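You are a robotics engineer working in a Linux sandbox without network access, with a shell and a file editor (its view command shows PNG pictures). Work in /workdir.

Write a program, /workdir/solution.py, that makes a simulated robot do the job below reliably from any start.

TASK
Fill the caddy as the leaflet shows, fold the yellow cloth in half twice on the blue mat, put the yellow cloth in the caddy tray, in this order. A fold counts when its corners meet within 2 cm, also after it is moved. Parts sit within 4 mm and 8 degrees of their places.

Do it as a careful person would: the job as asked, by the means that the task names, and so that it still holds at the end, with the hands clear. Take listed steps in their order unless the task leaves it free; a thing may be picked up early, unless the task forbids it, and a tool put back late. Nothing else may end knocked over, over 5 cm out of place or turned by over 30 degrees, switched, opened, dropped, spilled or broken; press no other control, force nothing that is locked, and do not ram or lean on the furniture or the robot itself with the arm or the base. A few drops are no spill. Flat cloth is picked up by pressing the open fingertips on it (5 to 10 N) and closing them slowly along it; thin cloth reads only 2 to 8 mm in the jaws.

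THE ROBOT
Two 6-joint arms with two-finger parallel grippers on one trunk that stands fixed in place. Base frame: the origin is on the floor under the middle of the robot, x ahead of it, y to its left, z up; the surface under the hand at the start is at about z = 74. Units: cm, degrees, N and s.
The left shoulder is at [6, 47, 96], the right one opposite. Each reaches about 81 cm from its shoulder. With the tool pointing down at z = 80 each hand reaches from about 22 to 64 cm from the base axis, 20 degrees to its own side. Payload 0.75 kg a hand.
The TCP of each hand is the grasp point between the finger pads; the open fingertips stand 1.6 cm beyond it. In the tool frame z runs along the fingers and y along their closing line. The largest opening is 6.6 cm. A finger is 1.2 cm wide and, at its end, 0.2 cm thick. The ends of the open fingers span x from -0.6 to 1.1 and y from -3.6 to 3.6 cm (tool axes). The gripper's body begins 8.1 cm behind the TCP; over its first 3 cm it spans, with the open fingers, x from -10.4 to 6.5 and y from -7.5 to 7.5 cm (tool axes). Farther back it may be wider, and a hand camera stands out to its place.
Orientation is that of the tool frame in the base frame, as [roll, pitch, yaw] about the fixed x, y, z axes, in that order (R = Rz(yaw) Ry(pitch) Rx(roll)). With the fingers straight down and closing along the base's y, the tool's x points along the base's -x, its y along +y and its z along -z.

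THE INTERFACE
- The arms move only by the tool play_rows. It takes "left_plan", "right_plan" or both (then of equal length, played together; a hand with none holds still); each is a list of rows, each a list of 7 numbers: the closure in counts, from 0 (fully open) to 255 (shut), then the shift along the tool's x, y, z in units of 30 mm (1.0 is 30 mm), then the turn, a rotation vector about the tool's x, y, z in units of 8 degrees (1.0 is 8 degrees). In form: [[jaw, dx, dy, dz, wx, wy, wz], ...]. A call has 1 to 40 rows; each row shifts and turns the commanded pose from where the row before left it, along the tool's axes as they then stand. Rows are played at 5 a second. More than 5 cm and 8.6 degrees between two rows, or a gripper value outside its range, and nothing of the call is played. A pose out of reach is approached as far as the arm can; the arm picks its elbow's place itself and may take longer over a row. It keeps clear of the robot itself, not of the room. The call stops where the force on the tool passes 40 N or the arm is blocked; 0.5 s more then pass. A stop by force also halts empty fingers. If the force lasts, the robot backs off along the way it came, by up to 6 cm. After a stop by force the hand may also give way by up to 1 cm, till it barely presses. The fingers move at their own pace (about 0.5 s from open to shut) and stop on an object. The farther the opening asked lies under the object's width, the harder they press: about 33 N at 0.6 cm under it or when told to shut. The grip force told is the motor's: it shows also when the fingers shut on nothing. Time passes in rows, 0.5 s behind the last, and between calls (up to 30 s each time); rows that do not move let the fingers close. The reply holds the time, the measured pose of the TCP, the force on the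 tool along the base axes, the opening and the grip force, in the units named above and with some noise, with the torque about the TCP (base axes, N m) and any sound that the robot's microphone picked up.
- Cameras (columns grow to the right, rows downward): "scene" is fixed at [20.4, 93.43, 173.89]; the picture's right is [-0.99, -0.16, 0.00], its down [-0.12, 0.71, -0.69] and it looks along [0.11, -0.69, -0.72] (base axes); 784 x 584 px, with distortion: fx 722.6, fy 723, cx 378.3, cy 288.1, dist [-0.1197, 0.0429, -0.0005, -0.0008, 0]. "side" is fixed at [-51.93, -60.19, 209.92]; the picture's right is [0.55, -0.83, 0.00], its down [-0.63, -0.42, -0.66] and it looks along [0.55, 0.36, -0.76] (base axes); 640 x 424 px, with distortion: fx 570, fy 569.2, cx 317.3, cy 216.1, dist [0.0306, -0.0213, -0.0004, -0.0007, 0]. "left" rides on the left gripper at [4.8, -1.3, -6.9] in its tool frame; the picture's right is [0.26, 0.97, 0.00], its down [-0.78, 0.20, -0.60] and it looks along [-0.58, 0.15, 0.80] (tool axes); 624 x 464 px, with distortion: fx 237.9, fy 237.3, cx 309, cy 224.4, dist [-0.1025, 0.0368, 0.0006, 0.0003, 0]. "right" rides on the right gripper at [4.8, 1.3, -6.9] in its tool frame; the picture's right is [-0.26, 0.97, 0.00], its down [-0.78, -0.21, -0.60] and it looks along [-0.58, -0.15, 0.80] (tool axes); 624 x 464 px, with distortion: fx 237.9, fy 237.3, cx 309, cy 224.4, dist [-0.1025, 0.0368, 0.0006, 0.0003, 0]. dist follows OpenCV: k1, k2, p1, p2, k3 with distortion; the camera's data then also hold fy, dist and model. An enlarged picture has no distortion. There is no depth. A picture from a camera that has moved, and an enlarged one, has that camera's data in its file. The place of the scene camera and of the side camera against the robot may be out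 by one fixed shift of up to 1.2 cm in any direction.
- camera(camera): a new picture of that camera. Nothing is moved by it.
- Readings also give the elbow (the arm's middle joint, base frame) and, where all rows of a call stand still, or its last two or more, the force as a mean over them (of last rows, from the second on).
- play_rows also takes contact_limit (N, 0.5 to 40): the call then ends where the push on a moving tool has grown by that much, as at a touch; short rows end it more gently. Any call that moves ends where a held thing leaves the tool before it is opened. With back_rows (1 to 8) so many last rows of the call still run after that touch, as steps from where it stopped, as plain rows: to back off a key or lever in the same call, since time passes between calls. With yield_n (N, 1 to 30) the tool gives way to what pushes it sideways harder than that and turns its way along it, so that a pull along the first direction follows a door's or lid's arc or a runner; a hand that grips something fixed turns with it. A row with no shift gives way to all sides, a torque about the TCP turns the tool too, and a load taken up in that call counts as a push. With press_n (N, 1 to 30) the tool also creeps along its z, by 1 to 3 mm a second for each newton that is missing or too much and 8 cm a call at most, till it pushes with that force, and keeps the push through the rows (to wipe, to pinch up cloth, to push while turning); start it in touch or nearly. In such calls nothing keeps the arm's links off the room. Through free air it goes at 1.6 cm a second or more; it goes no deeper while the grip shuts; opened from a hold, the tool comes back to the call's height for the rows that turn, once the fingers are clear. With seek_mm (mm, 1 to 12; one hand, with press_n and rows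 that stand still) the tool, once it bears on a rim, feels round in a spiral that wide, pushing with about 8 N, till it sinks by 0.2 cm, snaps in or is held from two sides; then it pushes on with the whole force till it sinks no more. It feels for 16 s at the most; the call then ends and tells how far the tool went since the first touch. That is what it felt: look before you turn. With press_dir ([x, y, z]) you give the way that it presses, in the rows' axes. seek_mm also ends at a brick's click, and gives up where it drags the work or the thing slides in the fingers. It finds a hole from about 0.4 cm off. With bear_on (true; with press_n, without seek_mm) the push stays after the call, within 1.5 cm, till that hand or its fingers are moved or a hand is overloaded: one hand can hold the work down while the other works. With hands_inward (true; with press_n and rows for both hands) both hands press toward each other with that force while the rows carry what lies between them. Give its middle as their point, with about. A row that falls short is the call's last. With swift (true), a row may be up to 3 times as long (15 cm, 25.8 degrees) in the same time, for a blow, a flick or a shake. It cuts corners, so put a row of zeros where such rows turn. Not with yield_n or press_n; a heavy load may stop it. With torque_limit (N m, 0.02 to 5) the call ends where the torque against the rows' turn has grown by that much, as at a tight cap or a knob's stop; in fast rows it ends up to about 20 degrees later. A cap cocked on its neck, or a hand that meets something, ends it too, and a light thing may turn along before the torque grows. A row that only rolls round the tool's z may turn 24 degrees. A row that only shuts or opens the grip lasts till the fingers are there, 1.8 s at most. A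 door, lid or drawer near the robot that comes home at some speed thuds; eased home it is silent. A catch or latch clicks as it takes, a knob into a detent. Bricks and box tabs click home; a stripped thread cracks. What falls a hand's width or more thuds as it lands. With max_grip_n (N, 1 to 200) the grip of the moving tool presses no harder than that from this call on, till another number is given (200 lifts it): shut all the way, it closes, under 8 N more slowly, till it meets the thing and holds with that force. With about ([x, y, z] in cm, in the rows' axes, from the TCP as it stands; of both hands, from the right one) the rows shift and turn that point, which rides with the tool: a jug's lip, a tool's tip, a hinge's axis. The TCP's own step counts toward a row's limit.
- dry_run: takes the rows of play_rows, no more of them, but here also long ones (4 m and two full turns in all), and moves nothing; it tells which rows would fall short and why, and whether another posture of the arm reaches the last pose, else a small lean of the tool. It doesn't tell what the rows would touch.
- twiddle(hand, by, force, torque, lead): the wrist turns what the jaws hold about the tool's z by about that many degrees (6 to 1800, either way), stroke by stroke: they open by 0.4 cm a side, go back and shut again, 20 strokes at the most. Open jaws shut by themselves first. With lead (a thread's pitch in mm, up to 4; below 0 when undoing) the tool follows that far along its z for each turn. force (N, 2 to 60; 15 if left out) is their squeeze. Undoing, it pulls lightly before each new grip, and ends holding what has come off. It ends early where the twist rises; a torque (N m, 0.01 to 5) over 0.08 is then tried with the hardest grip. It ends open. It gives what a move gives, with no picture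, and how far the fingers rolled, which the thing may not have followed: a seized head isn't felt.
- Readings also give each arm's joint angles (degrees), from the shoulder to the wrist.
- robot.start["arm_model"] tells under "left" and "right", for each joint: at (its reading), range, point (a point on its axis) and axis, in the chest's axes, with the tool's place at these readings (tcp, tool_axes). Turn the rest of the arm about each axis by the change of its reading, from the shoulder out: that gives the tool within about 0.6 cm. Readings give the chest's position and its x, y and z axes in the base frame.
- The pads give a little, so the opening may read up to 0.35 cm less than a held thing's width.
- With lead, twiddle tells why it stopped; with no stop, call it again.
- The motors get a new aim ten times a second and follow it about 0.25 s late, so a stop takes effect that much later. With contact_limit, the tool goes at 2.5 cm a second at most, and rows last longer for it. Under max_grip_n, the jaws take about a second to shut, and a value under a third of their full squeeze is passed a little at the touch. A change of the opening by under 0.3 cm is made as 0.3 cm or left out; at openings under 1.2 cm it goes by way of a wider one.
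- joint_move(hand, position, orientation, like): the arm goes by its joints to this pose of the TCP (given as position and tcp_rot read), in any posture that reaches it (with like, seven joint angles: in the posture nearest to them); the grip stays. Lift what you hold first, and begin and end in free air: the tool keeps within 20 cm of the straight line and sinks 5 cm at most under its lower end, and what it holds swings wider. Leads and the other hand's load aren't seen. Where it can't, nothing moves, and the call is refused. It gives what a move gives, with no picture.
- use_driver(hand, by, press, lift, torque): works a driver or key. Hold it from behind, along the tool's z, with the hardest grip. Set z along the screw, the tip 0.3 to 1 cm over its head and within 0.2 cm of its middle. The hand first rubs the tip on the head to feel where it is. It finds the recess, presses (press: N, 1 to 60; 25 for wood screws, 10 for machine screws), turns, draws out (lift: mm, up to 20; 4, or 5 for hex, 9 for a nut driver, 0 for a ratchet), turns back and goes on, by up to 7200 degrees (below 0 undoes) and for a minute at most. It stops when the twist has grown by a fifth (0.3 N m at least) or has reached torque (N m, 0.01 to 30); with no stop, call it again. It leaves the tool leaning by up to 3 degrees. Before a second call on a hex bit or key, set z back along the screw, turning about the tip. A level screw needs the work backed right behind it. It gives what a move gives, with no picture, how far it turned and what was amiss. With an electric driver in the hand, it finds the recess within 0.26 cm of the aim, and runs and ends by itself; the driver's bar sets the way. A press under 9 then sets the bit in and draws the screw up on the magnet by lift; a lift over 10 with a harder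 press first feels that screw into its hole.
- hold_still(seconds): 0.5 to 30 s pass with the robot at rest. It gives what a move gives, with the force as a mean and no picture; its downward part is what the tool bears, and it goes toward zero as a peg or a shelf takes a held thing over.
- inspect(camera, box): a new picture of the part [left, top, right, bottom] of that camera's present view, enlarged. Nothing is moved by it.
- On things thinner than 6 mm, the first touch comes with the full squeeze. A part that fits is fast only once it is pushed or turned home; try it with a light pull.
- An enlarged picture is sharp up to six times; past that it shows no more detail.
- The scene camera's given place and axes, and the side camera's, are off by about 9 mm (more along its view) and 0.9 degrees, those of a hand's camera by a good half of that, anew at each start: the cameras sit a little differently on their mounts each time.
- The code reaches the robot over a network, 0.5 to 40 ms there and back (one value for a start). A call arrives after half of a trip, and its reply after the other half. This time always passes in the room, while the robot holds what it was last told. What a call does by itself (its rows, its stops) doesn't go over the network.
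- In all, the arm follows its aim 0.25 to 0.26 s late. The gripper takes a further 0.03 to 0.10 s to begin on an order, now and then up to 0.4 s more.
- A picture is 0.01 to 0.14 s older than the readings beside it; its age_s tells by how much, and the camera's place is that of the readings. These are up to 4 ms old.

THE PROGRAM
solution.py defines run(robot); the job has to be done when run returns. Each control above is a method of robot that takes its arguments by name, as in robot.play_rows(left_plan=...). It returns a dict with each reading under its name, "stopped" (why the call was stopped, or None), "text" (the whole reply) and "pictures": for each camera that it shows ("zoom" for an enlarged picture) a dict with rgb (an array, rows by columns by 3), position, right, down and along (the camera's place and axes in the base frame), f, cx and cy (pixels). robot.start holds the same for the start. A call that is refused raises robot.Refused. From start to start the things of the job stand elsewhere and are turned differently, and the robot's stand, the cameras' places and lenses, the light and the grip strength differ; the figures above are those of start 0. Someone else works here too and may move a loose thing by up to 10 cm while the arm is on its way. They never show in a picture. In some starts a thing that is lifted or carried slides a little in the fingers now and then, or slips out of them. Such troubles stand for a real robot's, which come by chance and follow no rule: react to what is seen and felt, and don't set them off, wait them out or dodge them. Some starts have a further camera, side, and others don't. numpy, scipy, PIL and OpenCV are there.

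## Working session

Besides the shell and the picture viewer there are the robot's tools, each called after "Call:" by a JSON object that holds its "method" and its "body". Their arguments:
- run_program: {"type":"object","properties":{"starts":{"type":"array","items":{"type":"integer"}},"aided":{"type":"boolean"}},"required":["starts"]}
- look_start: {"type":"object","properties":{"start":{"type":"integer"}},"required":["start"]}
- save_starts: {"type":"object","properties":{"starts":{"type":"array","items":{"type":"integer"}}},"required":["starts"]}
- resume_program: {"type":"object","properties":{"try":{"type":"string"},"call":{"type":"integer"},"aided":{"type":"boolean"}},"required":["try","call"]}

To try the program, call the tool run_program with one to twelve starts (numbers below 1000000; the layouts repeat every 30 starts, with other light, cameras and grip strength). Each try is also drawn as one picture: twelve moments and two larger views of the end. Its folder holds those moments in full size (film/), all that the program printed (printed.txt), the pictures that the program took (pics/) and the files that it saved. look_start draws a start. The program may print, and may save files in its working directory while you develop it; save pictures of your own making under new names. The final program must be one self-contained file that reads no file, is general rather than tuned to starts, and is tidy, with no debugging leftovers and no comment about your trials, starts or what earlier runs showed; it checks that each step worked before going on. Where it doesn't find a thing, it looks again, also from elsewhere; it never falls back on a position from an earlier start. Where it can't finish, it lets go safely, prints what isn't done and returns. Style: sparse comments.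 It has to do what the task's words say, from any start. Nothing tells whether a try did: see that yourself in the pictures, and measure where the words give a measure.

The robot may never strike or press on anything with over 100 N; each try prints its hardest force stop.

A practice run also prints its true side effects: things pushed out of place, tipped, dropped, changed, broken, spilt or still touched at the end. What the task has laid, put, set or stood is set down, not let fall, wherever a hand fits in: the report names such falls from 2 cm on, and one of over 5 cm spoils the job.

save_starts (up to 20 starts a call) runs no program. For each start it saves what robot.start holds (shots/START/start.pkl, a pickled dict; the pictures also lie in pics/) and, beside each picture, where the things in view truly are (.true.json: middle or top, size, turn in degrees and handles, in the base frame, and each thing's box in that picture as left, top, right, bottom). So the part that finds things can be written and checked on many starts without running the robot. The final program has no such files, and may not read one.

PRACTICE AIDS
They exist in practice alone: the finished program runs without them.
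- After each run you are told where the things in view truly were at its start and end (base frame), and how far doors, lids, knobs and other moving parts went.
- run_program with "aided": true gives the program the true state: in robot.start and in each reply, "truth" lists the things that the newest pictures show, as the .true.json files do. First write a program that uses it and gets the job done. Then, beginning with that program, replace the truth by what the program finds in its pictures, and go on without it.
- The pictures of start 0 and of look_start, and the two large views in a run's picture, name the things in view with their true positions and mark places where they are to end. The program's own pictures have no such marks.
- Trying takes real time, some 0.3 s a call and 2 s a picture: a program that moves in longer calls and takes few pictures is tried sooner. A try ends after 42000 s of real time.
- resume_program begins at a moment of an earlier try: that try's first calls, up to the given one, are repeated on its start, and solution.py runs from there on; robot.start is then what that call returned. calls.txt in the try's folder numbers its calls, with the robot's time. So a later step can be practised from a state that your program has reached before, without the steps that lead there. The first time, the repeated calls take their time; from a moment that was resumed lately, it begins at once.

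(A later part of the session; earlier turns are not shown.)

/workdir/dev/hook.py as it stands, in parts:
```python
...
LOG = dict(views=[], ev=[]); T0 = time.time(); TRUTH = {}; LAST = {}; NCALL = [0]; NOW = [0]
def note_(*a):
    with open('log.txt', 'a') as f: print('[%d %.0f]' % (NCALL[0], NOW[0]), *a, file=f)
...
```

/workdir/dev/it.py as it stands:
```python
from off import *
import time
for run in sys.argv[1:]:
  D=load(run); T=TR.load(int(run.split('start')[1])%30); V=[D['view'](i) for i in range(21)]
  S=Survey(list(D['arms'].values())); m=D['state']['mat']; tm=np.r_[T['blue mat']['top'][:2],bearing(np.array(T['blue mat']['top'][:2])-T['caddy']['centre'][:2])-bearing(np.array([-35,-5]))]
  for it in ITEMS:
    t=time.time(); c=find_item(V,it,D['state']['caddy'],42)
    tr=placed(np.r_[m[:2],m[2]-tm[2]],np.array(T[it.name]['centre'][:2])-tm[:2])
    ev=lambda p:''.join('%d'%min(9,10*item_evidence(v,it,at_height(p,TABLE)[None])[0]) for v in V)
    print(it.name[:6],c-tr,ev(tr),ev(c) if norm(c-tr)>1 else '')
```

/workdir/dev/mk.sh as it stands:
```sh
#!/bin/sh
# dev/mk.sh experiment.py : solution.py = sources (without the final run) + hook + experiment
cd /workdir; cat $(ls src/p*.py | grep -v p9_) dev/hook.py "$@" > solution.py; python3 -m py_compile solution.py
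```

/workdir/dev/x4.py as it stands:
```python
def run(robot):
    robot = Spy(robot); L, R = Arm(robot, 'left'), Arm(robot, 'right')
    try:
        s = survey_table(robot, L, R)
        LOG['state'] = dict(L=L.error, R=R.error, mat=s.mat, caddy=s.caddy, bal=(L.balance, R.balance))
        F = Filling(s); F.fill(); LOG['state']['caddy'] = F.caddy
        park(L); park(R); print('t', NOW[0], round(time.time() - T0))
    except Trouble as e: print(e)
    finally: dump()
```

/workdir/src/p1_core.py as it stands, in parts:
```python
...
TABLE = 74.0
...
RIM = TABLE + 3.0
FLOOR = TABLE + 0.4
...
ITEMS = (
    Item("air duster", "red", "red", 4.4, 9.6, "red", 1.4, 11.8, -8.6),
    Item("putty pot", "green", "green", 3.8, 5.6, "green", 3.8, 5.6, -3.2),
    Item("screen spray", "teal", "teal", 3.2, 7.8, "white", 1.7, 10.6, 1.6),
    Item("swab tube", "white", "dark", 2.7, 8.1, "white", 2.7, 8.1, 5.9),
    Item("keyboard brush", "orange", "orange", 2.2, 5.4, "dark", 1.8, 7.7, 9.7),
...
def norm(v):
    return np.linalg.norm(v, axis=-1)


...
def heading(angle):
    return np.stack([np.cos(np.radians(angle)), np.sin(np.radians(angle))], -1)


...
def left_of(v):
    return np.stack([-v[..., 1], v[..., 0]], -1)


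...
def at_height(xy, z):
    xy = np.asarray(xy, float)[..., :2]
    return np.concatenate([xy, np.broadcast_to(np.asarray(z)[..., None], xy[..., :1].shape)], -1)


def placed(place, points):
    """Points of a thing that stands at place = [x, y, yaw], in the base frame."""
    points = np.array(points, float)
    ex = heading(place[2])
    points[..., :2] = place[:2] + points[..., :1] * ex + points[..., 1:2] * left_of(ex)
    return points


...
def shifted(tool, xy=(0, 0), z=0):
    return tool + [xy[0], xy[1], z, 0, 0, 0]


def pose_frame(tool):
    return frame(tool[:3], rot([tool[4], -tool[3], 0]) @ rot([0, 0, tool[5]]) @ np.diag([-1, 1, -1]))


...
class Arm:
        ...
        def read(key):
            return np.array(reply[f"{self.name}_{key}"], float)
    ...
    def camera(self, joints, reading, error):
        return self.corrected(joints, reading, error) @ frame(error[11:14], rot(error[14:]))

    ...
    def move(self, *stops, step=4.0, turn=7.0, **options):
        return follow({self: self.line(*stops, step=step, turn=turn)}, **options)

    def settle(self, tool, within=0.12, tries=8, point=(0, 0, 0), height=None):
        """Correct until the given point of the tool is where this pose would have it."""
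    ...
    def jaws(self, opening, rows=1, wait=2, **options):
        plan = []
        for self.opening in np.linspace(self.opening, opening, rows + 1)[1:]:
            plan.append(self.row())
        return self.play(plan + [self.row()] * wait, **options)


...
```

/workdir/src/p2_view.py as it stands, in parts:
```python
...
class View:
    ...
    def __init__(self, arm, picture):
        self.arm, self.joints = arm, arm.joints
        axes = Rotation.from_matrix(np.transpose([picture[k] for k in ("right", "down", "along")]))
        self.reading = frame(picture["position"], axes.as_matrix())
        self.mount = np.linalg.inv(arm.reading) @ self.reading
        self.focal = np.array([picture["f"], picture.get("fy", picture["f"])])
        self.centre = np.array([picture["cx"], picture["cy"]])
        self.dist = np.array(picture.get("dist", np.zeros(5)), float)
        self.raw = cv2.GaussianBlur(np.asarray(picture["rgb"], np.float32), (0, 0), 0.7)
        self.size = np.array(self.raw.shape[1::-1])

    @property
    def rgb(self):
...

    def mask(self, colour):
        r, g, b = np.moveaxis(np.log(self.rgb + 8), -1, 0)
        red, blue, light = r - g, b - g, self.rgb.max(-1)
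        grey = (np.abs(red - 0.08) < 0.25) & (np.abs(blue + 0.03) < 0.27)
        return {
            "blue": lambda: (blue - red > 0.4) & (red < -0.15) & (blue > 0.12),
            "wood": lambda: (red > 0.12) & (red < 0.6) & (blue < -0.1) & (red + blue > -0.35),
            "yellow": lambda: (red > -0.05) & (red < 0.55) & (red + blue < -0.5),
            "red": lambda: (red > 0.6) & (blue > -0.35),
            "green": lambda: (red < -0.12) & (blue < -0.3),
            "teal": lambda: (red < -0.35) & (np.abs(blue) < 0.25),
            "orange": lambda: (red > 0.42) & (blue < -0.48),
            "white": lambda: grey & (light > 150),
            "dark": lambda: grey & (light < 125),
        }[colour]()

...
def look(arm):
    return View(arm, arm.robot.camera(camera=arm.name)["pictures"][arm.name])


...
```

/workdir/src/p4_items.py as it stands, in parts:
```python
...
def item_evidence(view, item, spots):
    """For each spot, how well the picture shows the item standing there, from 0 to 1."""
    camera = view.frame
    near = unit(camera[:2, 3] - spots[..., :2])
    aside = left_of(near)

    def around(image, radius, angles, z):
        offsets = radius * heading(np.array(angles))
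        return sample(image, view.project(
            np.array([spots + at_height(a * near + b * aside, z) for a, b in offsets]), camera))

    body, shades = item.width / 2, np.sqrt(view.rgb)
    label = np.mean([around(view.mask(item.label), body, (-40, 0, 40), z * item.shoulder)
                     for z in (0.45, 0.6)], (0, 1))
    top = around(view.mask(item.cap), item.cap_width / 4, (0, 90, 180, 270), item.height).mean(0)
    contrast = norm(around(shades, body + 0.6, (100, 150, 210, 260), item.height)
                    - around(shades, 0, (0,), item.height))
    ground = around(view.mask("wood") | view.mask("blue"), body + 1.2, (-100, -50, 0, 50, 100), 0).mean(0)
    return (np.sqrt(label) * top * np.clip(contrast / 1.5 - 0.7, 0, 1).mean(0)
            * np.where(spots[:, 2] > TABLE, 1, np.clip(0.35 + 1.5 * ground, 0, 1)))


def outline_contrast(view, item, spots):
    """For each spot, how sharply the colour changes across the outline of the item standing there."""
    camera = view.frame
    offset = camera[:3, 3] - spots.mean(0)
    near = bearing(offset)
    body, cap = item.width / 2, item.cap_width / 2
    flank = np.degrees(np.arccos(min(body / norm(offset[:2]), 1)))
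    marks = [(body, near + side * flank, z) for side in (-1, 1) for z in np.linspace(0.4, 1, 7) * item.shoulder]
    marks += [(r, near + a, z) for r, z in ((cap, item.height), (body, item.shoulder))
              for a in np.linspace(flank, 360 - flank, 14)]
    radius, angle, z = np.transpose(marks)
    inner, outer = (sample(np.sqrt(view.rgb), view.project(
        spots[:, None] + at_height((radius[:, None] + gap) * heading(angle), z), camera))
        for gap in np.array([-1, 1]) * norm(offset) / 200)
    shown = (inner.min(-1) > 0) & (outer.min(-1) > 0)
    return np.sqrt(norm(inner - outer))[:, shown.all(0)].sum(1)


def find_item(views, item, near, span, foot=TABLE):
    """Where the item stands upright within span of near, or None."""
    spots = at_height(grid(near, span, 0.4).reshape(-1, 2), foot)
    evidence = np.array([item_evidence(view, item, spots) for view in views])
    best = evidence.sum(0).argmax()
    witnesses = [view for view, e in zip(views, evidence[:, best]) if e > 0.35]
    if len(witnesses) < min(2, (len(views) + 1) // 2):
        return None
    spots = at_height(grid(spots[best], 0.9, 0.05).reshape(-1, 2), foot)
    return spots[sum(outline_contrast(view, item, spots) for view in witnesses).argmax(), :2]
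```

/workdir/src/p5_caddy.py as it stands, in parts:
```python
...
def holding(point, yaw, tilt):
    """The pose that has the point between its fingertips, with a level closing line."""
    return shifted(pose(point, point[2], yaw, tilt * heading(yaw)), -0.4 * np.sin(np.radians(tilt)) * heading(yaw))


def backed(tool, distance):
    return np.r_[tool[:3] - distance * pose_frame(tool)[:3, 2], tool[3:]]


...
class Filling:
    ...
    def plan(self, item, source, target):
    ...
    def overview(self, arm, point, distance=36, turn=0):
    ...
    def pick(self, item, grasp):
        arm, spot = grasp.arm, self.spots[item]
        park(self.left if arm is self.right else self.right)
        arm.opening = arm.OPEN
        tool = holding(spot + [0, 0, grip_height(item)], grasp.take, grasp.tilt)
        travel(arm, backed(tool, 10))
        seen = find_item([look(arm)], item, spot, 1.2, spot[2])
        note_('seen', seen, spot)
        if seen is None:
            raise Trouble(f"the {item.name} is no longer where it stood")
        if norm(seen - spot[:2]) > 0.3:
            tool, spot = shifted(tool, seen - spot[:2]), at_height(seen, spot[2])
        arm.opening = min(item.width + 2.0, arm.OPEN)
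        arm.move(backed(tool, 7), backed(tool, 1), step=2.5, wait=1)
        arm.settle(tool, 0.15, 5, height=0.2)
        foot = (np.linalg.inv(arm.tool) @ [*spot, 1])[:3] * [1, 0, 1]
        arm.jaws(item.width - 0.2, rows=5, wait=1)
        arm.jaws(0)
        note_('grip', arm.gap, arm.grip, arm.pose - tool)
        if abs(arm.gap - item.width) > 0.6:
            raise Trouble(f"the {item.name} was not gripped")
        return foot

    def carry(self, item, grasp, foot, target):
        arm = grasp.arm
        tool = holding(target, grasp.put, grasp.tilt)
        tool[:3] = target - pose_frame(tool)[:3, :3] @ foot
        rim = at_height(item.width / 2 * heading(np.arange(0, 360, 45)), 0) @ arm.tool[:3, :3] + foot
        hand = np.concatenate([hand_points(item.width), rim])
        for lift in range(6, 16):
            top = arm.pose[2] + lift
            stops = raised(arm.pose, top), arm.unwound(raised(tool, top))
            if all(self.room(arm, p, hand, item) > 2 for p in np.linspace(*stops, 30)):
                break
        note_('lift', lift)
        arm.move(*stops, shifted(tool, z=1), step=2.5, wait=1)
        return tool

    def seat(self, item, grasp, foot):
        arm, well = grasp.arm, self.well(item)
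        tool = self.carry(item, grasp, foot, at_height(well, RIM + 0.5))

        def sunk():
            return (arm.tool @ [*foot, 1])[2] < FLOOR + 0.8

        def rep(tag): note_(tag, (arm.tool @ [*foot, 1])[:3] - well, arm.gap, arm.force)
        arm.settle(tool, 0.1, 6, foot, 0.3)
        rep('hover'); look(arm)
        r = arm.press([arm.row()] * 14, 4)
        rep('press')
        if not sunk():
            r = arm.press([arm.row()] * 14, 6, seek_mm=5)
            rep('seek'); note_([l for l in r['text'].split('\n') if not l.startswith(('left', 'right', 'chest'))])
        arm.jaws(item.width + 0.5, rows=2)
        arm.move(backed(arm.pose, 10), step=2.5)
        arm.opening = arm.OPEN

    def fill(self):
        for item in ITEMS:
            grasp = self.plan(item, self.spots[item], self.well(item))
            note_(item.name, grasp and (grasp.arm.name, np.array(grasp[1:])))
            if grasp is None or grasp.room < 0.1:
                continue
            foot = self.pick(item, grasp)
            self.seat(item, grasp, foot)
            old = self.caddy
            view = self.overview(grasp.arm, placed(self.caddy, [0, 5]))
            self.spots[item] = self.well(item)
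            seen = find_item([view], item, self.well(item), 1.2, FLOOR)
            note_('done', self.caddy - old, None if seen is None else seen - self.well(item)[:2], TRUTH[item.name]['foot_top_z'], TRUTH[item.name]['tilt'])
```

```bash
cd /workdir && python3 - <<'E'
p='src/p4_items.py'; s=open(p).read()
a=s.index('    body, shades = '); b=s.index('def outline_contrast')
s=s[:a]+'''    def stands_out(inner, angles, z):
        return np.clip(norm(around(shades, body + 0.7, angles, z) - inner) / 1.2 - 0.7, 0, 1).mean(0)

    body, waist, shades = item.width / 2, 0.52 * item.shoulder, np.sqrt(view.rgb)
    top = around(view.mask(item.cap), item.cap_width / 4, (0, 90, 180, 270), item.height).mean(0)
    top *= stands_out(around(shades, 0, (0,), item.height), range(80, 281, 40), item.height) ** 1.5
    label = np.sqrt(np.mean([around(view.mask(item.label), body, (-40, 0, 40), waist + dz)
                             for dz in (-0.6, 0.6)], (0, 1)))
    label *= stands_out(around(shades, body, (-40, 0, 40), waist).mean(0), (-90, 90), waist)
    ground = around(view.mask("wood") | view.mask("blue"), body + 1.2, (-100, -50, 0, 50, 100), 0).mean(0)
    from_above = norm(camera[:2, 3] - spots[:, :2]) < 0.2 * (camera[2, 3] - spots[:, 2])
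    return (top * np.maximum(label, 0.7 * from_above)
            * np.where(spots[:, 2] > TABLE, 1, np.clip(0.35 + 1.5 * ground, 0, 1)))


'''+s[b:]
s=s.replace("best = evidence.sum(0).argmax()","best = (evidence ** 2).sum(0).argmax()")
open(p,'w').write(s)
p='src/p2_view.py'; s=open(p).read()
s=s.replace('''    def mask(self, colour):
        r, g, b''','''    def mask(self, colour):
        key = colour, *self.arm.balance
        if key not in self.masks:
            self.masks[key] = self.classify(colour)
        return self.masks[key]

    def classify(self, colour):
        r, g, b''').replace("        self.size = np.array(self.raw.shape[1::-1])\n","        self.size = np.array(self.raw.shape[1::-1])\n        self.masks = {}\n")
open(p,'w').write(s)

p='src/p5_caddy.py'; s=open(p).read()
s=s.replace("if norm(seen - spot[:2]) > 0.3:","if norm(seen - spot[:2]) > 0.7:")
a=s.index('    def seat(self'); 
s=s[:a]+'''    def seat(self, item, grasp, foot):
        """Dip the tipped item's low edge into the well, draw it against the wall and right it."""
        arm, well, ahead = grasp.arm, self.well(item), heading(grasp.put)
        self.carry(item, grasp, foot, at_height(well, RIM + 1))

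        def footed(forward, aside, z, tip):
            tool = holding(well, grasp.put, grasp.tilt + tip)
            tool[:3] = at_height(well[:2] + forward * ahead + aside * left_of(ahead), RIM + z)
            tool[:3] -= pose_frame(tool)[:3, :3] @ foot
            return tool

        def depth():
            return RIM - (arm.tool @ [*foot, 1])[2]

        def rep(tag):
            d = (arm.tool @ [*foot, 1])[:3] - well; note_(tag, np.array([d[:2] @ ahead, d[:2] @ left_of(ahead), d[2] - 2.6]), arm.gap, arm.force); look(arm)
        for aside, sweep in ((0, 0.25), (0.2, 0.5), (-0.2, 0.5)):
            arm.settle(footed(sweep + 0.1, aside, 0.9, 9), 0.12, 5, foot, 0.3)
            rep('hover')
            arm.move(footed(sweep, aside, -0.5, 9), footed(0, aside + 0.1, -0.7, 9),
                     footed(-sweep, aside - 0.1, -0.9, 9), footed(-sweep / 2, aside, -1.7, 0),
                     step=0.15, turn=1.5, wait=1)
            rep('dipped')
            if depth() > 0.7:
                break
        arm.move(shifted(arm.pose, z=depth() - 3.0), step=0.4, wait=1)
        rep('down')
        arm.jaws(item.width + 0.5, rows=2)
        arm.move(backed(arm.pose, 10), step=2.5)
        arm.opening = arm.OPEN

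    def fill(self):
        for item in ITEMS:
            views = [self.overview(self.right, self.spots[item], 30, turn) for turn in (35, -35)]
            for other in ITEMS[ITEMS.index(item):]:
                seen = find_item(views, other, self.spots[other], 12)
                if seen is not None:
                    if other is item or norm(seen - self.spots[other][:2]) > .4: note_('again', other.name, seen - self.spots[other][:2])
                    self.spots[other] = at_height(seen, TABLE)
            grasp = self.plan(item, self.spots[item], self.well(item))
            note_(item.name, grasp and (grasp.arm.name, np.array(grasp[1:])))
            if grasp is None or grasp.room < -0.35:
                continue
            foot = self.pick(item, grasp)
            self.seat(item, grasp, foot)
            old = self.caddy
            view = self.overview(grasp.arm, placed(self.caddy, [0, 5]))
            self.spots[item] = self.well(item)
            seen = find_item([view], item, self.well(item), 1.2, FLOOR)
            note_('done', self.caddy - old, None if seen is None else seen - self.well(item)[:2], TRUTH[item.name]['foot_top_z'], TRUTH[item.name]['tilt'])

'''
s=s.replace("        note_('seen', seen, spot)\n","").replace("        note_('lift', lift)\n","").replace("note_('grip', arm.gap, arm.grip, arm.pose - tool)","note_('grip', arm.gap, arm.grip, seen - spot[:2], foot); LOG['ev'].append((NCALL[0], item.name, foot, arm.tool))")
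open(p,'w').write(s)
E
sed -i "s/; LOG\['state'\]\['caddy'\] = F.caddy/; LOG['state']['caddy_end'] = F.caddy/" dev/x4.py; dev/mk.sh dev/x4.py; time python3 dev/it.py 012_start7 011_start12
```

```text
air du [-0.06  0.02] 000900009007700009900 
putty  [-0.1   0.05] 000700507005000009900 
screen [-0.11  0.02] 000000901000000001600 
swab t [-0.16  0.11] 000990022009000000070 
keyboa [0.02 0.05] 000810917007000000590 
air du [-0.02  0.08] 900600009009700009990 
putty  [-0.09  0.07] 900000006007000009950 
screen [-0.04  0.15] 600000514007000005970 
swab t [0.   0.04] 990900099009900000800 
keyboa [ 0.02 -0.02] 300000900007000001970 
real	0m22.455s
user	0m22.208s
sys	0m1.509s
```

Call:
{"method": "run_program", "body": {"starts": [0,4,5,9], "aided": true}}

```text
start 0: the program ran to its end; ended at 257 s after 158 calls; force stops 0; side effects: none; picture: runs/013_start0/film.png
truly, at the start (base frame, cm): air duster middle [32.5, -5.3, 79.9], turned -26.0 degrees; putty pot middle [27.5, -19.3, 76.8], turned 145.0 degrees; screen spray middle [33.4, -12.1, 79.3], turned 169.0 degrees; swab tube middle [28.5, -10.8, 78.0], turned -97.0 degrees; keyboard brush middle [26.7, -27.7, 77.8], turned -112.0 degrees; yellow cloth middle [53.8, 16.8, 76.0], its own corners [[41.8, 19.5, 75.6], [45.9, 15.8, 74.3], [55.4, 5.0, 74.3], [58.7, 21.7, 77.6]], 29% lying open; blue mat top [50.5, 17.5, 74.2], turned -100.0 degrees; caddy tray top [46.5, -17.3, 74.4], turned -100.0 degrees; caddy middle [49.5, -17.8, 75.5], turned -100.0 degrees
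truly, at the end (base frame, cm): air duster middle [60.3, -11.9, 80.3], turned -81.0 degrees; putty pot middle [59.4, -17.2, 77.2], turned 153.0 degrees; screen spray middle [58.6, -22.1, 79.7], turned -127.0 degrees; swab tube middle [57.8, -26.3, 78.4], turned -74.0 degrees; keyboard brush middle [57.2, -30.1, 78.2], turned -94.0 degrees; yellow cloth middle [53.8, 16.8, 76.0], its own corners [[41.8, 19.5, 75.6], [45.9, 15.8, 74.3], [55.4, 5.0, 74.3], [58.7, 21.7, 77.6]], 29% lying open; blue mat top [50.5, 17.5, 74.2], turned -100.0 degrees; caddy tray top [45.6, -18.2, 74.4], turned -100.0 degrees; fan carton middle [50.7, 51.4, 75.2], turned -93.0 degrees; white spares box right front ear middle [47.6, 60.8, 74.1], turned to -0.0 degrees (shut 90.0, open 0.0); blue staff t-shirt middle [35.5, -77.0, 76.4], its own corners (two of the hem, then the upper outer ends) [[36.1, -54.0, 74.2], [41.1, -72.4, 74.1], [40.9, -92.8, 74.1], [44.8, -62.7, 74.8]], the middle of its top edge [42.4, -92.1, 74.2], 25% lying open; white spares box right side middle [57.3, 59.1, 74.1], turned to 0.0 degrees (shut 90.0, open 0.0); white spares box inner wall middle [45.0, 73.7, 74.1], turned to 0.0 degrees (shut 90.0, open 0.0); white spares box wall top middle [47.5, 73.3, 74.1], turned to -0.0 degrees (shut 90.0, open 0.0)
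truly, parts that move: white spares box right front ear turns from 90 (shut) to 0 (open) degrees: -0 at the start, -0 to -0 on the way, -0 at the end; white spares box right side turns from 90 (shut) to 0 (open) degrees: 0 at the start, 0 to 0 on the way, 0 at the end; white spares box right back ear turns from 90 (shut) to 0 (open) degrees: 0 at the start, 0 to 0 on the way, 0 at the end; white spares box right lid wing turns from 90 (shut) to 0 (open) degrees: 0 at the start, 0 to 0 on the way, 0 at the end; white spares box inner wall turns from 90 (shut) to 0 (open) degrees: 0 at the start, 0 to 0 on the way, 0 at the end; white spares box wall top turns from 90 (shut) to 0 (open) degrees: -0 at the start, -0 to -0 on the way, -0 at the end; white spares box front wall turns from 90 (shut) to 0 (open) degrees: -0 at the start, -0 to -0 on the way, -0 at the end
t 257.1 273

start 4: the program ran to its end; ended at 147 s after 88 calls; force stops 0; side effects: none; picture: runs/013_start4/film.png
truly, at the start (base frame, cm): air duster middle [30.9, 6.4, 79.9], turned -169.0 degrees; putty pot middle [33.5, -8.3, 76.8], turned -43.0 degrees; screen spray middle [32.1, -14.6, 79.3], turned -85.0 degrees; swab tube middle [24.3, 12.5, 78.0], turned -15.0 degrees; keyboard brush middle [29.7, -1.9, 77.8], turned 179.0 degrees; yellow cloth middle [47.7, 37.2, 76.3], its own corners [[36.9, 38.8, 75.5], [40.6, 37.3, 74.3], [51.1, 27.3, 74.3], [47.4, 45.8, 75.0]], 25% lying open; blue mat top [40.6, 37.5, 74.2], turned -82.0 degrees; caddy tray top [47.7, 3.1, 74.4], turned -82.0 degrees; caddy middle [50.7, 3.6, 75.5], turned -82.0 degrees; leaflet middle [79.0, 13.8, 87.3], turned -75.0 degrees
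truly, at the end (base frame, cm): air duster middle [59.6, 13.8, 80.3], turned -143.0 degrees; putty pot middle [32.5, -8.6, 76.8], turned -52.0 degrees; screen spray middle [32.1, -14.6, 79.3], turned -85.0 degrees; swab tube middle [24.3, 12.5, 78.0], turned -15.0 degrees; keyboard brush middle [29.7, -1.9, 77.8], turned 179.0 degrees; yellow cloth middle [47.7, 37.2, 76.3], its own corners [[36.9, 38.8, 75.5], [40.6, 37.3, 74.3], [51.1, 27.3, 74.3], [47.4, 45.8, 75.0]], 25% lying open; blue mat top [40.6, 37.5, 74.2], turned -82.0 degrees; caddy tray top [47.6, 3.2, 74.4], turned -81.0 degrees; caddy middle [50.6, 3.7, 75.5], turned -81.0 degrees; blue staff t-shirt middle [55.8, -57.0, 76.4], its own corners (two of the hem, then the upper outer ends) [[49.2, -35.0, 74.2], [59.7, -50.9, 74.1], [65.8, -70.4, 74.1], [60.1, -40.5, 74.8]], the middle of its top edge [67.0, -69.2, 74.2], 25% lying open
truly, parts that move: white spares box right front ear turns from 90 (shut) to 0 (open) degrees: -0 at the start, -0 to -0 on the way, -0 at the end; white spares box right side turns from 90 (shut) to 0 (open) degrees: 0 at the start, 0 to 0 on the way, 0 at the end; white spares box right lid wing turns from 90 (shut) to 0 (open) degrees: 0 at the start, 0 to 0 on the way, 0 at the end; white spares box right back ear turns from 90 (shut) to 0 (open) degrees: 0 at the start, 0 to 0 on the way, 0 at the end; white spares box inner wall turns from 90 (shut) to 0 (open) degrees: 0 at the start, 0 to 0 on the way, 0 at the end; white spares box wall top turns from 90 (shut) to 0 (open) degrees: -0 at the start, -0 to -0 on the way, -0 at the end; white spares box front wall turns from 90 (shut) to 0 (open) degrees: -0 at the start, -0 to -0 on the way, -0 at the end
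the putty pot was not gripped

start 5: the program ran to its end; ended at 298 s after 186 calls; force stops 0; side effects: none; picture: runs/013_start5/film.png
truly, at the start (base frame, cm): air duster middle [41.9, -18.7, 79.9], turned 151.0 degrees; putty pot middle [44.8, -30.2, 76.8], turned 88.0 degrees; screen spray middle [46.7, -36.0, 79.3], turned 101.0 degrees; swab tube middle [39.9, -11.6, 78.0], turned -14.0 degrees; keyboard brush middle [43.5, -24.9, 77.8], turned 76.0 degrees; yellow cloth middle [49.1, 21.8, 76.3], its own corners [[38.6, 19.5, 74.9], [43.8, 17.8, 74.3], [56.6, 14.9, 74.3], [49.4, 35.7, 74.6]], 27% lying open; blue mat top [48.7, 17.0, 74.2], turned -78.0 degrees; caddy tray top [57.8, -16.9, 74.4], turned -78.0 degrees; caddy middle [60.7, -16.3, 75.5], turned -78.0 degrees
truly, at the end (base frame, cm): air duster middle [69.7, -5.8, 80.3], turned 35.0 degrees; putty pot middle [70.5, -11.2, 77.2], turned -169.0 degrees; screen spray middle [46.7, -36.2, 79.3], turned 100.0 degrees; swab tube middle [72.4, -20.1, 78.4], turned 46.0 degrees; keyboard brush middle [74.8, -22.9, 80.8], turned 141.0 degrees; yellow cloth middle [49.1, 21.8, 76.3], its own corners [[38.6, 19.5, 74.9], [43.8, 17.8, 74.3], [56.6, 14.9, 74.3], [49.4, 35.7, 74.6]], 27% lying open; blue mat top [48.7, 17.0, 74.2], turned -78.0 degrees; caddy tray top [58.0, -16.7, 74.4], turned -79.0 degrees; fan carton middle [36.5, 48.7, 75.2], turned -71.0 degrees; white spares box right front ear middle [30.2, 56.3, 74.1], turned to -0.0 degrees (shut 90.0, open 0.0); white spares box right side middle [39.8, 58.2, 74.1], turned to 0.0 degrees (shut 90.0, open 0.0); paste carton middle [48.2, 51.6, 75.1], turned 6.0 degrees; white spares box wall top middle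 [25.5, 67.8, 74.1], turned to -0.0 degrees (shut 90.0, open 0.0); white spares box inner wall middle [23.1, 67.3, 74.1], turned to 0.0 degrees (shut 90.0, open 0.0); white spares box front wall middle [27.9, 68.3, 74.1], turned to -0.0 degrees (shut 90.0, open 0.0); white spares box right back ear middle [49.1, 60.2, 74.1], turned to 0.0 degrees (shut 90.0, open 0.0)
truly, parts that move: white spares box right front ear turns from 90 (shut) to 0 (open) degrees: -0 at the start, -0 to -0 on the way, -0 at the end; white spares box right side turns from 90 (shut) to 0 (open) degrees: 0 at the start, 0 to 0 on the way, 0 at the end; white spares box right back ear turns from 90 (shut) to 0 (open) degrees: 0 at the start, 0 to 0 on the way, 0 at the end; white spares box right lid wing turns from 90 (shut) to 0 (open) degrees: 0 at the start, 0 to 0 on the way, 0 at the end; white spares box front wall turns from 90 (shut) to 0 (open) degrees: -0 at the start, -0 to -0 on the way, -0 at the end; white spares box wall top turns from 90 (shut) to 0 (open) degrees: -0 at the start, -0 to -0 on the way, -0 at the end; white spares box inner wall turns from 90 (shut) to 0 (open) degrees: 0 at the start, 0 to 0 on the way, 0 at the end
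t 298.0 322

start 9: the program ran to its end; ended at 298 s after 180 calls; force stops 0; side effects: none; picture: runs/013_start9/film.png
truly, at the start (base frame, cm): air duster middle [24.9, -11.7, 79.9], turned -30.0 degrees; putty pot middle [37.7, -28.2, 76.8], turned -150.0 degrees; screen spray middle [25.3, -19.0, 79.3], turned 174.0 degrees; swab tube middle [27.1, -1.4, 78.0], turned 94.0 degrees; keyboard brush middle [20.4, -18.8, 77.8], turned 150.0 degrees; yellow cloth middle [53.4, 17.8, 76.1], its own corners [[43.5, 21.0, 75.0], [48.2, 17.5, 74.3], [55.8, 6.9, 74.3], [60.3, 29.4, 74.3]], 29% lying open; blue mat top [46.0, 22.9, 74.2], turned -98.0 degrees; caddy tray top [43.0, -12.0, 74.4], turned -98.0 degrees; caddy middle [46.0, -12.5, 75.5], turned -98.0 degrees
truly, at the end (base frame, cm): air duster middle [51.6, 3.2, 76.4], turned 63.0 degrees; putty pot middle [56.3, -10.8, 77.2], turned -116.0 degrees; screen spray middle [55.7, -15.7, 79.7], turned -171.0 degrees; swab tube middle [55.1, -19.9, 78.4], turned 104.0 degrees; keyboard brush middle [54.6, -23.6, 78.2], turned 24.0 degrees; yellow cloth middle [53.5, 17.8, 76.1], its own corners [[43.5, 21.0, 75.0], [48.2, 17.5, 74.3], [55.9, 6.9, 74.4], [60.3, 29.4, 74.3]], 29% lying open; blue mat top [46.0, 22.9, 74.2], turned -98.0 degrees; caddy tray top [42.6, -12.2, 74.4], turned -98.0 degrees; fan carton middle [45.3, 56.8, 75.2], turned -91.0 degrees; blue staff t-shirt middle [33.7, -72.0, 76.4], its own corners (two of the hem, then the upper outer ends) [[33.6, -49.0, 74.2], [39.2, -67.2, 74.1], [39.5, -87.6, 74.1], [42.5, -57.4, 74.8]], the middle of its top edge [41.0, -86.9, 74.2], 25% lying open; white spares box right front ear middle [41.9, 66.1, 74.1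], turned to -0.0 degrees (shut 90.0, open 0.0); white spares box right side middle [51.6, 64.7, 74.1], turned to 0.0 degrees (shut 90.0, open 0.0); paste carton middle [57.2, 55.6, 75.1], turned -14.0 degrees
truly, parts that move: white spares box right front ear turns from 90 (shut) to 0 (open) degrees: -0 at the start, -0 to -0 on the way, -0 at the end; white spares box right side turns from 90 (shut) to 0 (open) degrees: 0 at the start, 0 to 0 on the way, 0 at the end; white spares box right back ear turns from 90 (shut) to 0 (open) degrees: 0 at the start, 0 to 0 on the way, 0 at the end; white spares box right lid wing turns from 90 (shut) to 0 (open) degrees: 0 at the start, 0 to 0 on the way, 0 at the end; white spares box inner wall turns from 90 (shut) to 0 (open) degrees: 0 at the start, 0 to 0 on the way, 0 at the end; white spares box wall top turns from 90 (shut) to 0 (open) degrees: -0 at the start, -0 to -0 on the way, -0 at the end; white spares box front wall turns from 90 (shut) to 0 (open) degrees: -0 at the start, -0 to -0 on the way, -0 at the end
t 298.0 331
```

```bash
cd /workdir && for s in 0 4 5 9; do echo == $s; grep -v "grip\|hover" runs/013_start$s/log.txt | cut -d' ' -f3- | sed 's/array//; s/ \+/ /g; s/\[ /[/g' | tr '\n' ';' | sed 's/;again/\n/g'; echo; done
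```

```text
== 0
again air duster [-0.05 0. ];air duster ('right', ([20. , 87.54, 33.32, 0.86]));dipped [-0.59 -0.04 -2.58] 4.25 [-19.4 -13.2 2.6];down [-0.32 -0.02 -2.59] 4.25 [-10.6 -7.3 7.5];done [-0.67 -0.51 0.17] [0.05 0.05] [74.4, 86.2] 0
 putty pot [0. -0.05];putty pot ('right', ([12. , 51.91, 59.58, 0.85]));dipped [-0.03 0.1 -2.03] 3.66 [-19.1 -10.5 1.4];down [0.05 0.02 -2.62] 3.66 [-8.4 -5.3 6.6];done [-0.31 -0.2 -0.26] [0. 0.05] [74.4, 80.0] 0
 screen spray [0. 0.05]
 keyboard brush [0.2 -0.9];screen spray ('right', ([4. , -8.12, 55.9 , 0.84]));dipped [0. -0.1 -1.39] 3.07 [-16. -8.7 0.1];down [0.19 -0.18 -2.81] 3.07 [4.9 1.4 6. ];done [0. -0.04 -0.14] [0.05 -0.05] [74.4, 85.0] 0
 swab tube [-0.05 0. ]
 keyboard brush [-0.25 0.9 ];swab tube ('right', ([0. , 58.1 , 82.29, 0.8 ]));dipped [-0.07 -0.18 -1.2 ] 2.54 [-16.9 -5.9 0.3];down [-0.02 -0.23 -2.68] 2.54 [2.6 -0.4 7.3];done [0.04 -0.01 0.06] [0.05 0. ] [74.4, 82.5] 0
 keyboard brush [0. -0.05];keyboard brush ('right', ([12. , 52.77, 78.9 , 0.8 ]));dipped [0.08 0.06 -1.44] 2.05 [-12.6 -3. 1.9];down [0.14 -0.12 -2.56] 2.05 [-9.4 -2.9 8.8];done [0.06 -0.07 0.09] [1.2 -0.45] [74.4, 82.1] 0;
== 4
again air duster [0.05 0.05];air duster ('left', ([12. , -58.53, -31.97, 0.9 ]));dipped [-0.14 0.16 -1.88] 4.3 [-20.9 12.7 -2.1];down [-0.03 0.17 -2.59] 4.3 [-17.6 9.5 3.7];done [-0.1 0.03 0.34] [0.1 0.1] [74.4, 86.2] 0
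 putty pot [0.1 -0.05];putty pot ('left', ([68. , -133.62, 14.57, -0.1 ]));
== 5
again air duster [0.05 0.1 ]
 keyboard brush [-12.9 -0.1];air duster ('right', ([52. , 138.03, 22.85, 0.8 ]));dipped [0.1 0.11 -0.75] 4.26 [-16.7 -13.7 0.8];down [0.43 0.02 -2.42] 4.26 [1.8 3. 2.3];done [0.13 0.11 -0.34] [-0.25 -0.3 ] [74.4, 86.2] 0
 putty pot [0.05 0. ]
 keyboard brush [1.5 -5.95];putty pot ('right', ([48. , -56.93, 48.9 , 0.59]));dipped [0.29 -0.07 -0.05] 3.65 [-19.1 -7.6 4.6];dipped [0.21 -0.02 -0.04] 3.65 [-15.2 -6.1 5.6];dipped [-0.06 -0.28 -0.8 ] 3.65 [-13.9 -6.5 3.3];down [-0. -0.25 -1.25] 3.65 [5.8 2.7 1.7];done [0.24 0.05 -0.42] [-0.25 -0.2 ] [74.4, 80.0] 0
 screen spray [0.1 0. ]
 keyboard brush [11.5 5.9];screen spray ('right', ([40. , -35.19, 25.16, 0.62]));STOP play_rows stopped in row 5 (right hand): the held thing left the tool; the commanded pose is now the measured one;dipped [-0.12 0.02 -1.49] 0.0 [-19.2 -9.2 2.5];down [0.17 0.04 -2.54] 0.0 [3.6 3.1 2.7];done [-0.04 0. -0.02] None [74.0, 84.6] 0
 swab tube [0. 0.];swab tube ('right', ([56. , -13.94, 61.83, 0.55]));dipped [0.05 0.02 -0.98] 2.55 [-19.9 -4.6 4.1];down [0.09 -0.01 -1.61] 2.55 [4.6 -0.3 1.8];done [-0.03 0.02 -0.01] [0. -0.1] [74.4, 82.5] 0
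 keyboard brush [0.1 -0.1];keyboard brush ('right', ([52. , -29.76, 38.8 , 0.51]));dipped [0.48 -0.28 0.03] 2.05 [-13.3 -3.2 8.2];dipped [0.2 -0.23 0.02] 2.05 [-13.7 -3.4 7.8];dipped [0.31 -0.3 0.05] 2.05 [-7.7 -2.1 6.2];down [1.41 -0.69 -0.05] 2.05 [-11.1 -4.7 20. ];done [0.01 0.04 0. ] None [77.0, 84.7] 0;
== 9
again air duster [0. 0.05]
 keyboard brush [-3.55 -1.85];air duster ('left', ([44. , -131.76, -45.16, 0.84]));dipped [0.24 0.15 -0.25] 4.29 [-18.1 18. 2.7];dipped [0.4 0. -0.24] 4.29 [-19.6 17.3 3.7];dipped [0.19 -0.28 -0.16] 4.29 [-18.2 16.6 0.8];down [1.44 -0.37 -0.18] 4.29 [-12.8 12.1 14.9];done [-0.42 0.14 1.16] None [73.4, 79.4] 90
 putty pot [0.1 0. ]
 swab tube [-6.15 -8.65]
 keyboard brush [3.25 1.55];putty pot ('right', ([12. , 30.87, 66.05, 0.85]));dipped [0.19 -0.04 -0.92] 3.66 [-19.8 -14.4 -0.7];down [0.25 -0. -2.6 ] 3.66 [-18.7 -13.6 5.8];done [-0.01 -0.1 -0.16] [-0.1 0.1] [74.4, 80.0] 0
 screen spray [0.05 0. ]
 swab tube [6.2 8.6]
 keyboard brush [-2.2 -7.15];screen spray ('right', ([4. , 35.29, 52.55, 0.87]));dipped [-0.05 -0.1 -1.26] 3.09 [-19.3 -12.8 -0.2];down [-0.08 -0.12 -2.69] 3.09 [-6.2 -4.4 5.1];done [-0.01 -0.11 -0.23] [0. -0.05] [74.4, 85.0] 0
 swab tube [-0.05 0.05];swab tube ('right', ([0. , 65.03, 79.09, 0.82]));dipped [-0.03 -0.1 -1.37] 2.55 [-17.4 -10. -0.1];down [0.06 -0.14 -2.83] 2.55 [4.2 2.6 4.5];done [0.06 0.01 0.21] [0.05 0. ] [74.4, 82.5] 0
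 keyboard brush [2.2 7.05];keyboard brush ('right', ([24. , 182.67, 55.81, 0.47]));dipped [0.47 -0.42 -0.19] 2.07 [-12.6 -4.7 11.5];dipped [-0.24 0.23 -1.4 ] 2.07 [-12.3 -4.8 2.2];down [-0.08 0.13 -2.75] 2.07 [-2.4 -2.6 6.9];done [-0.25 -0.04 -0.7 ] [0.05 0.1 ] [74.4, 82.1] 0;
```

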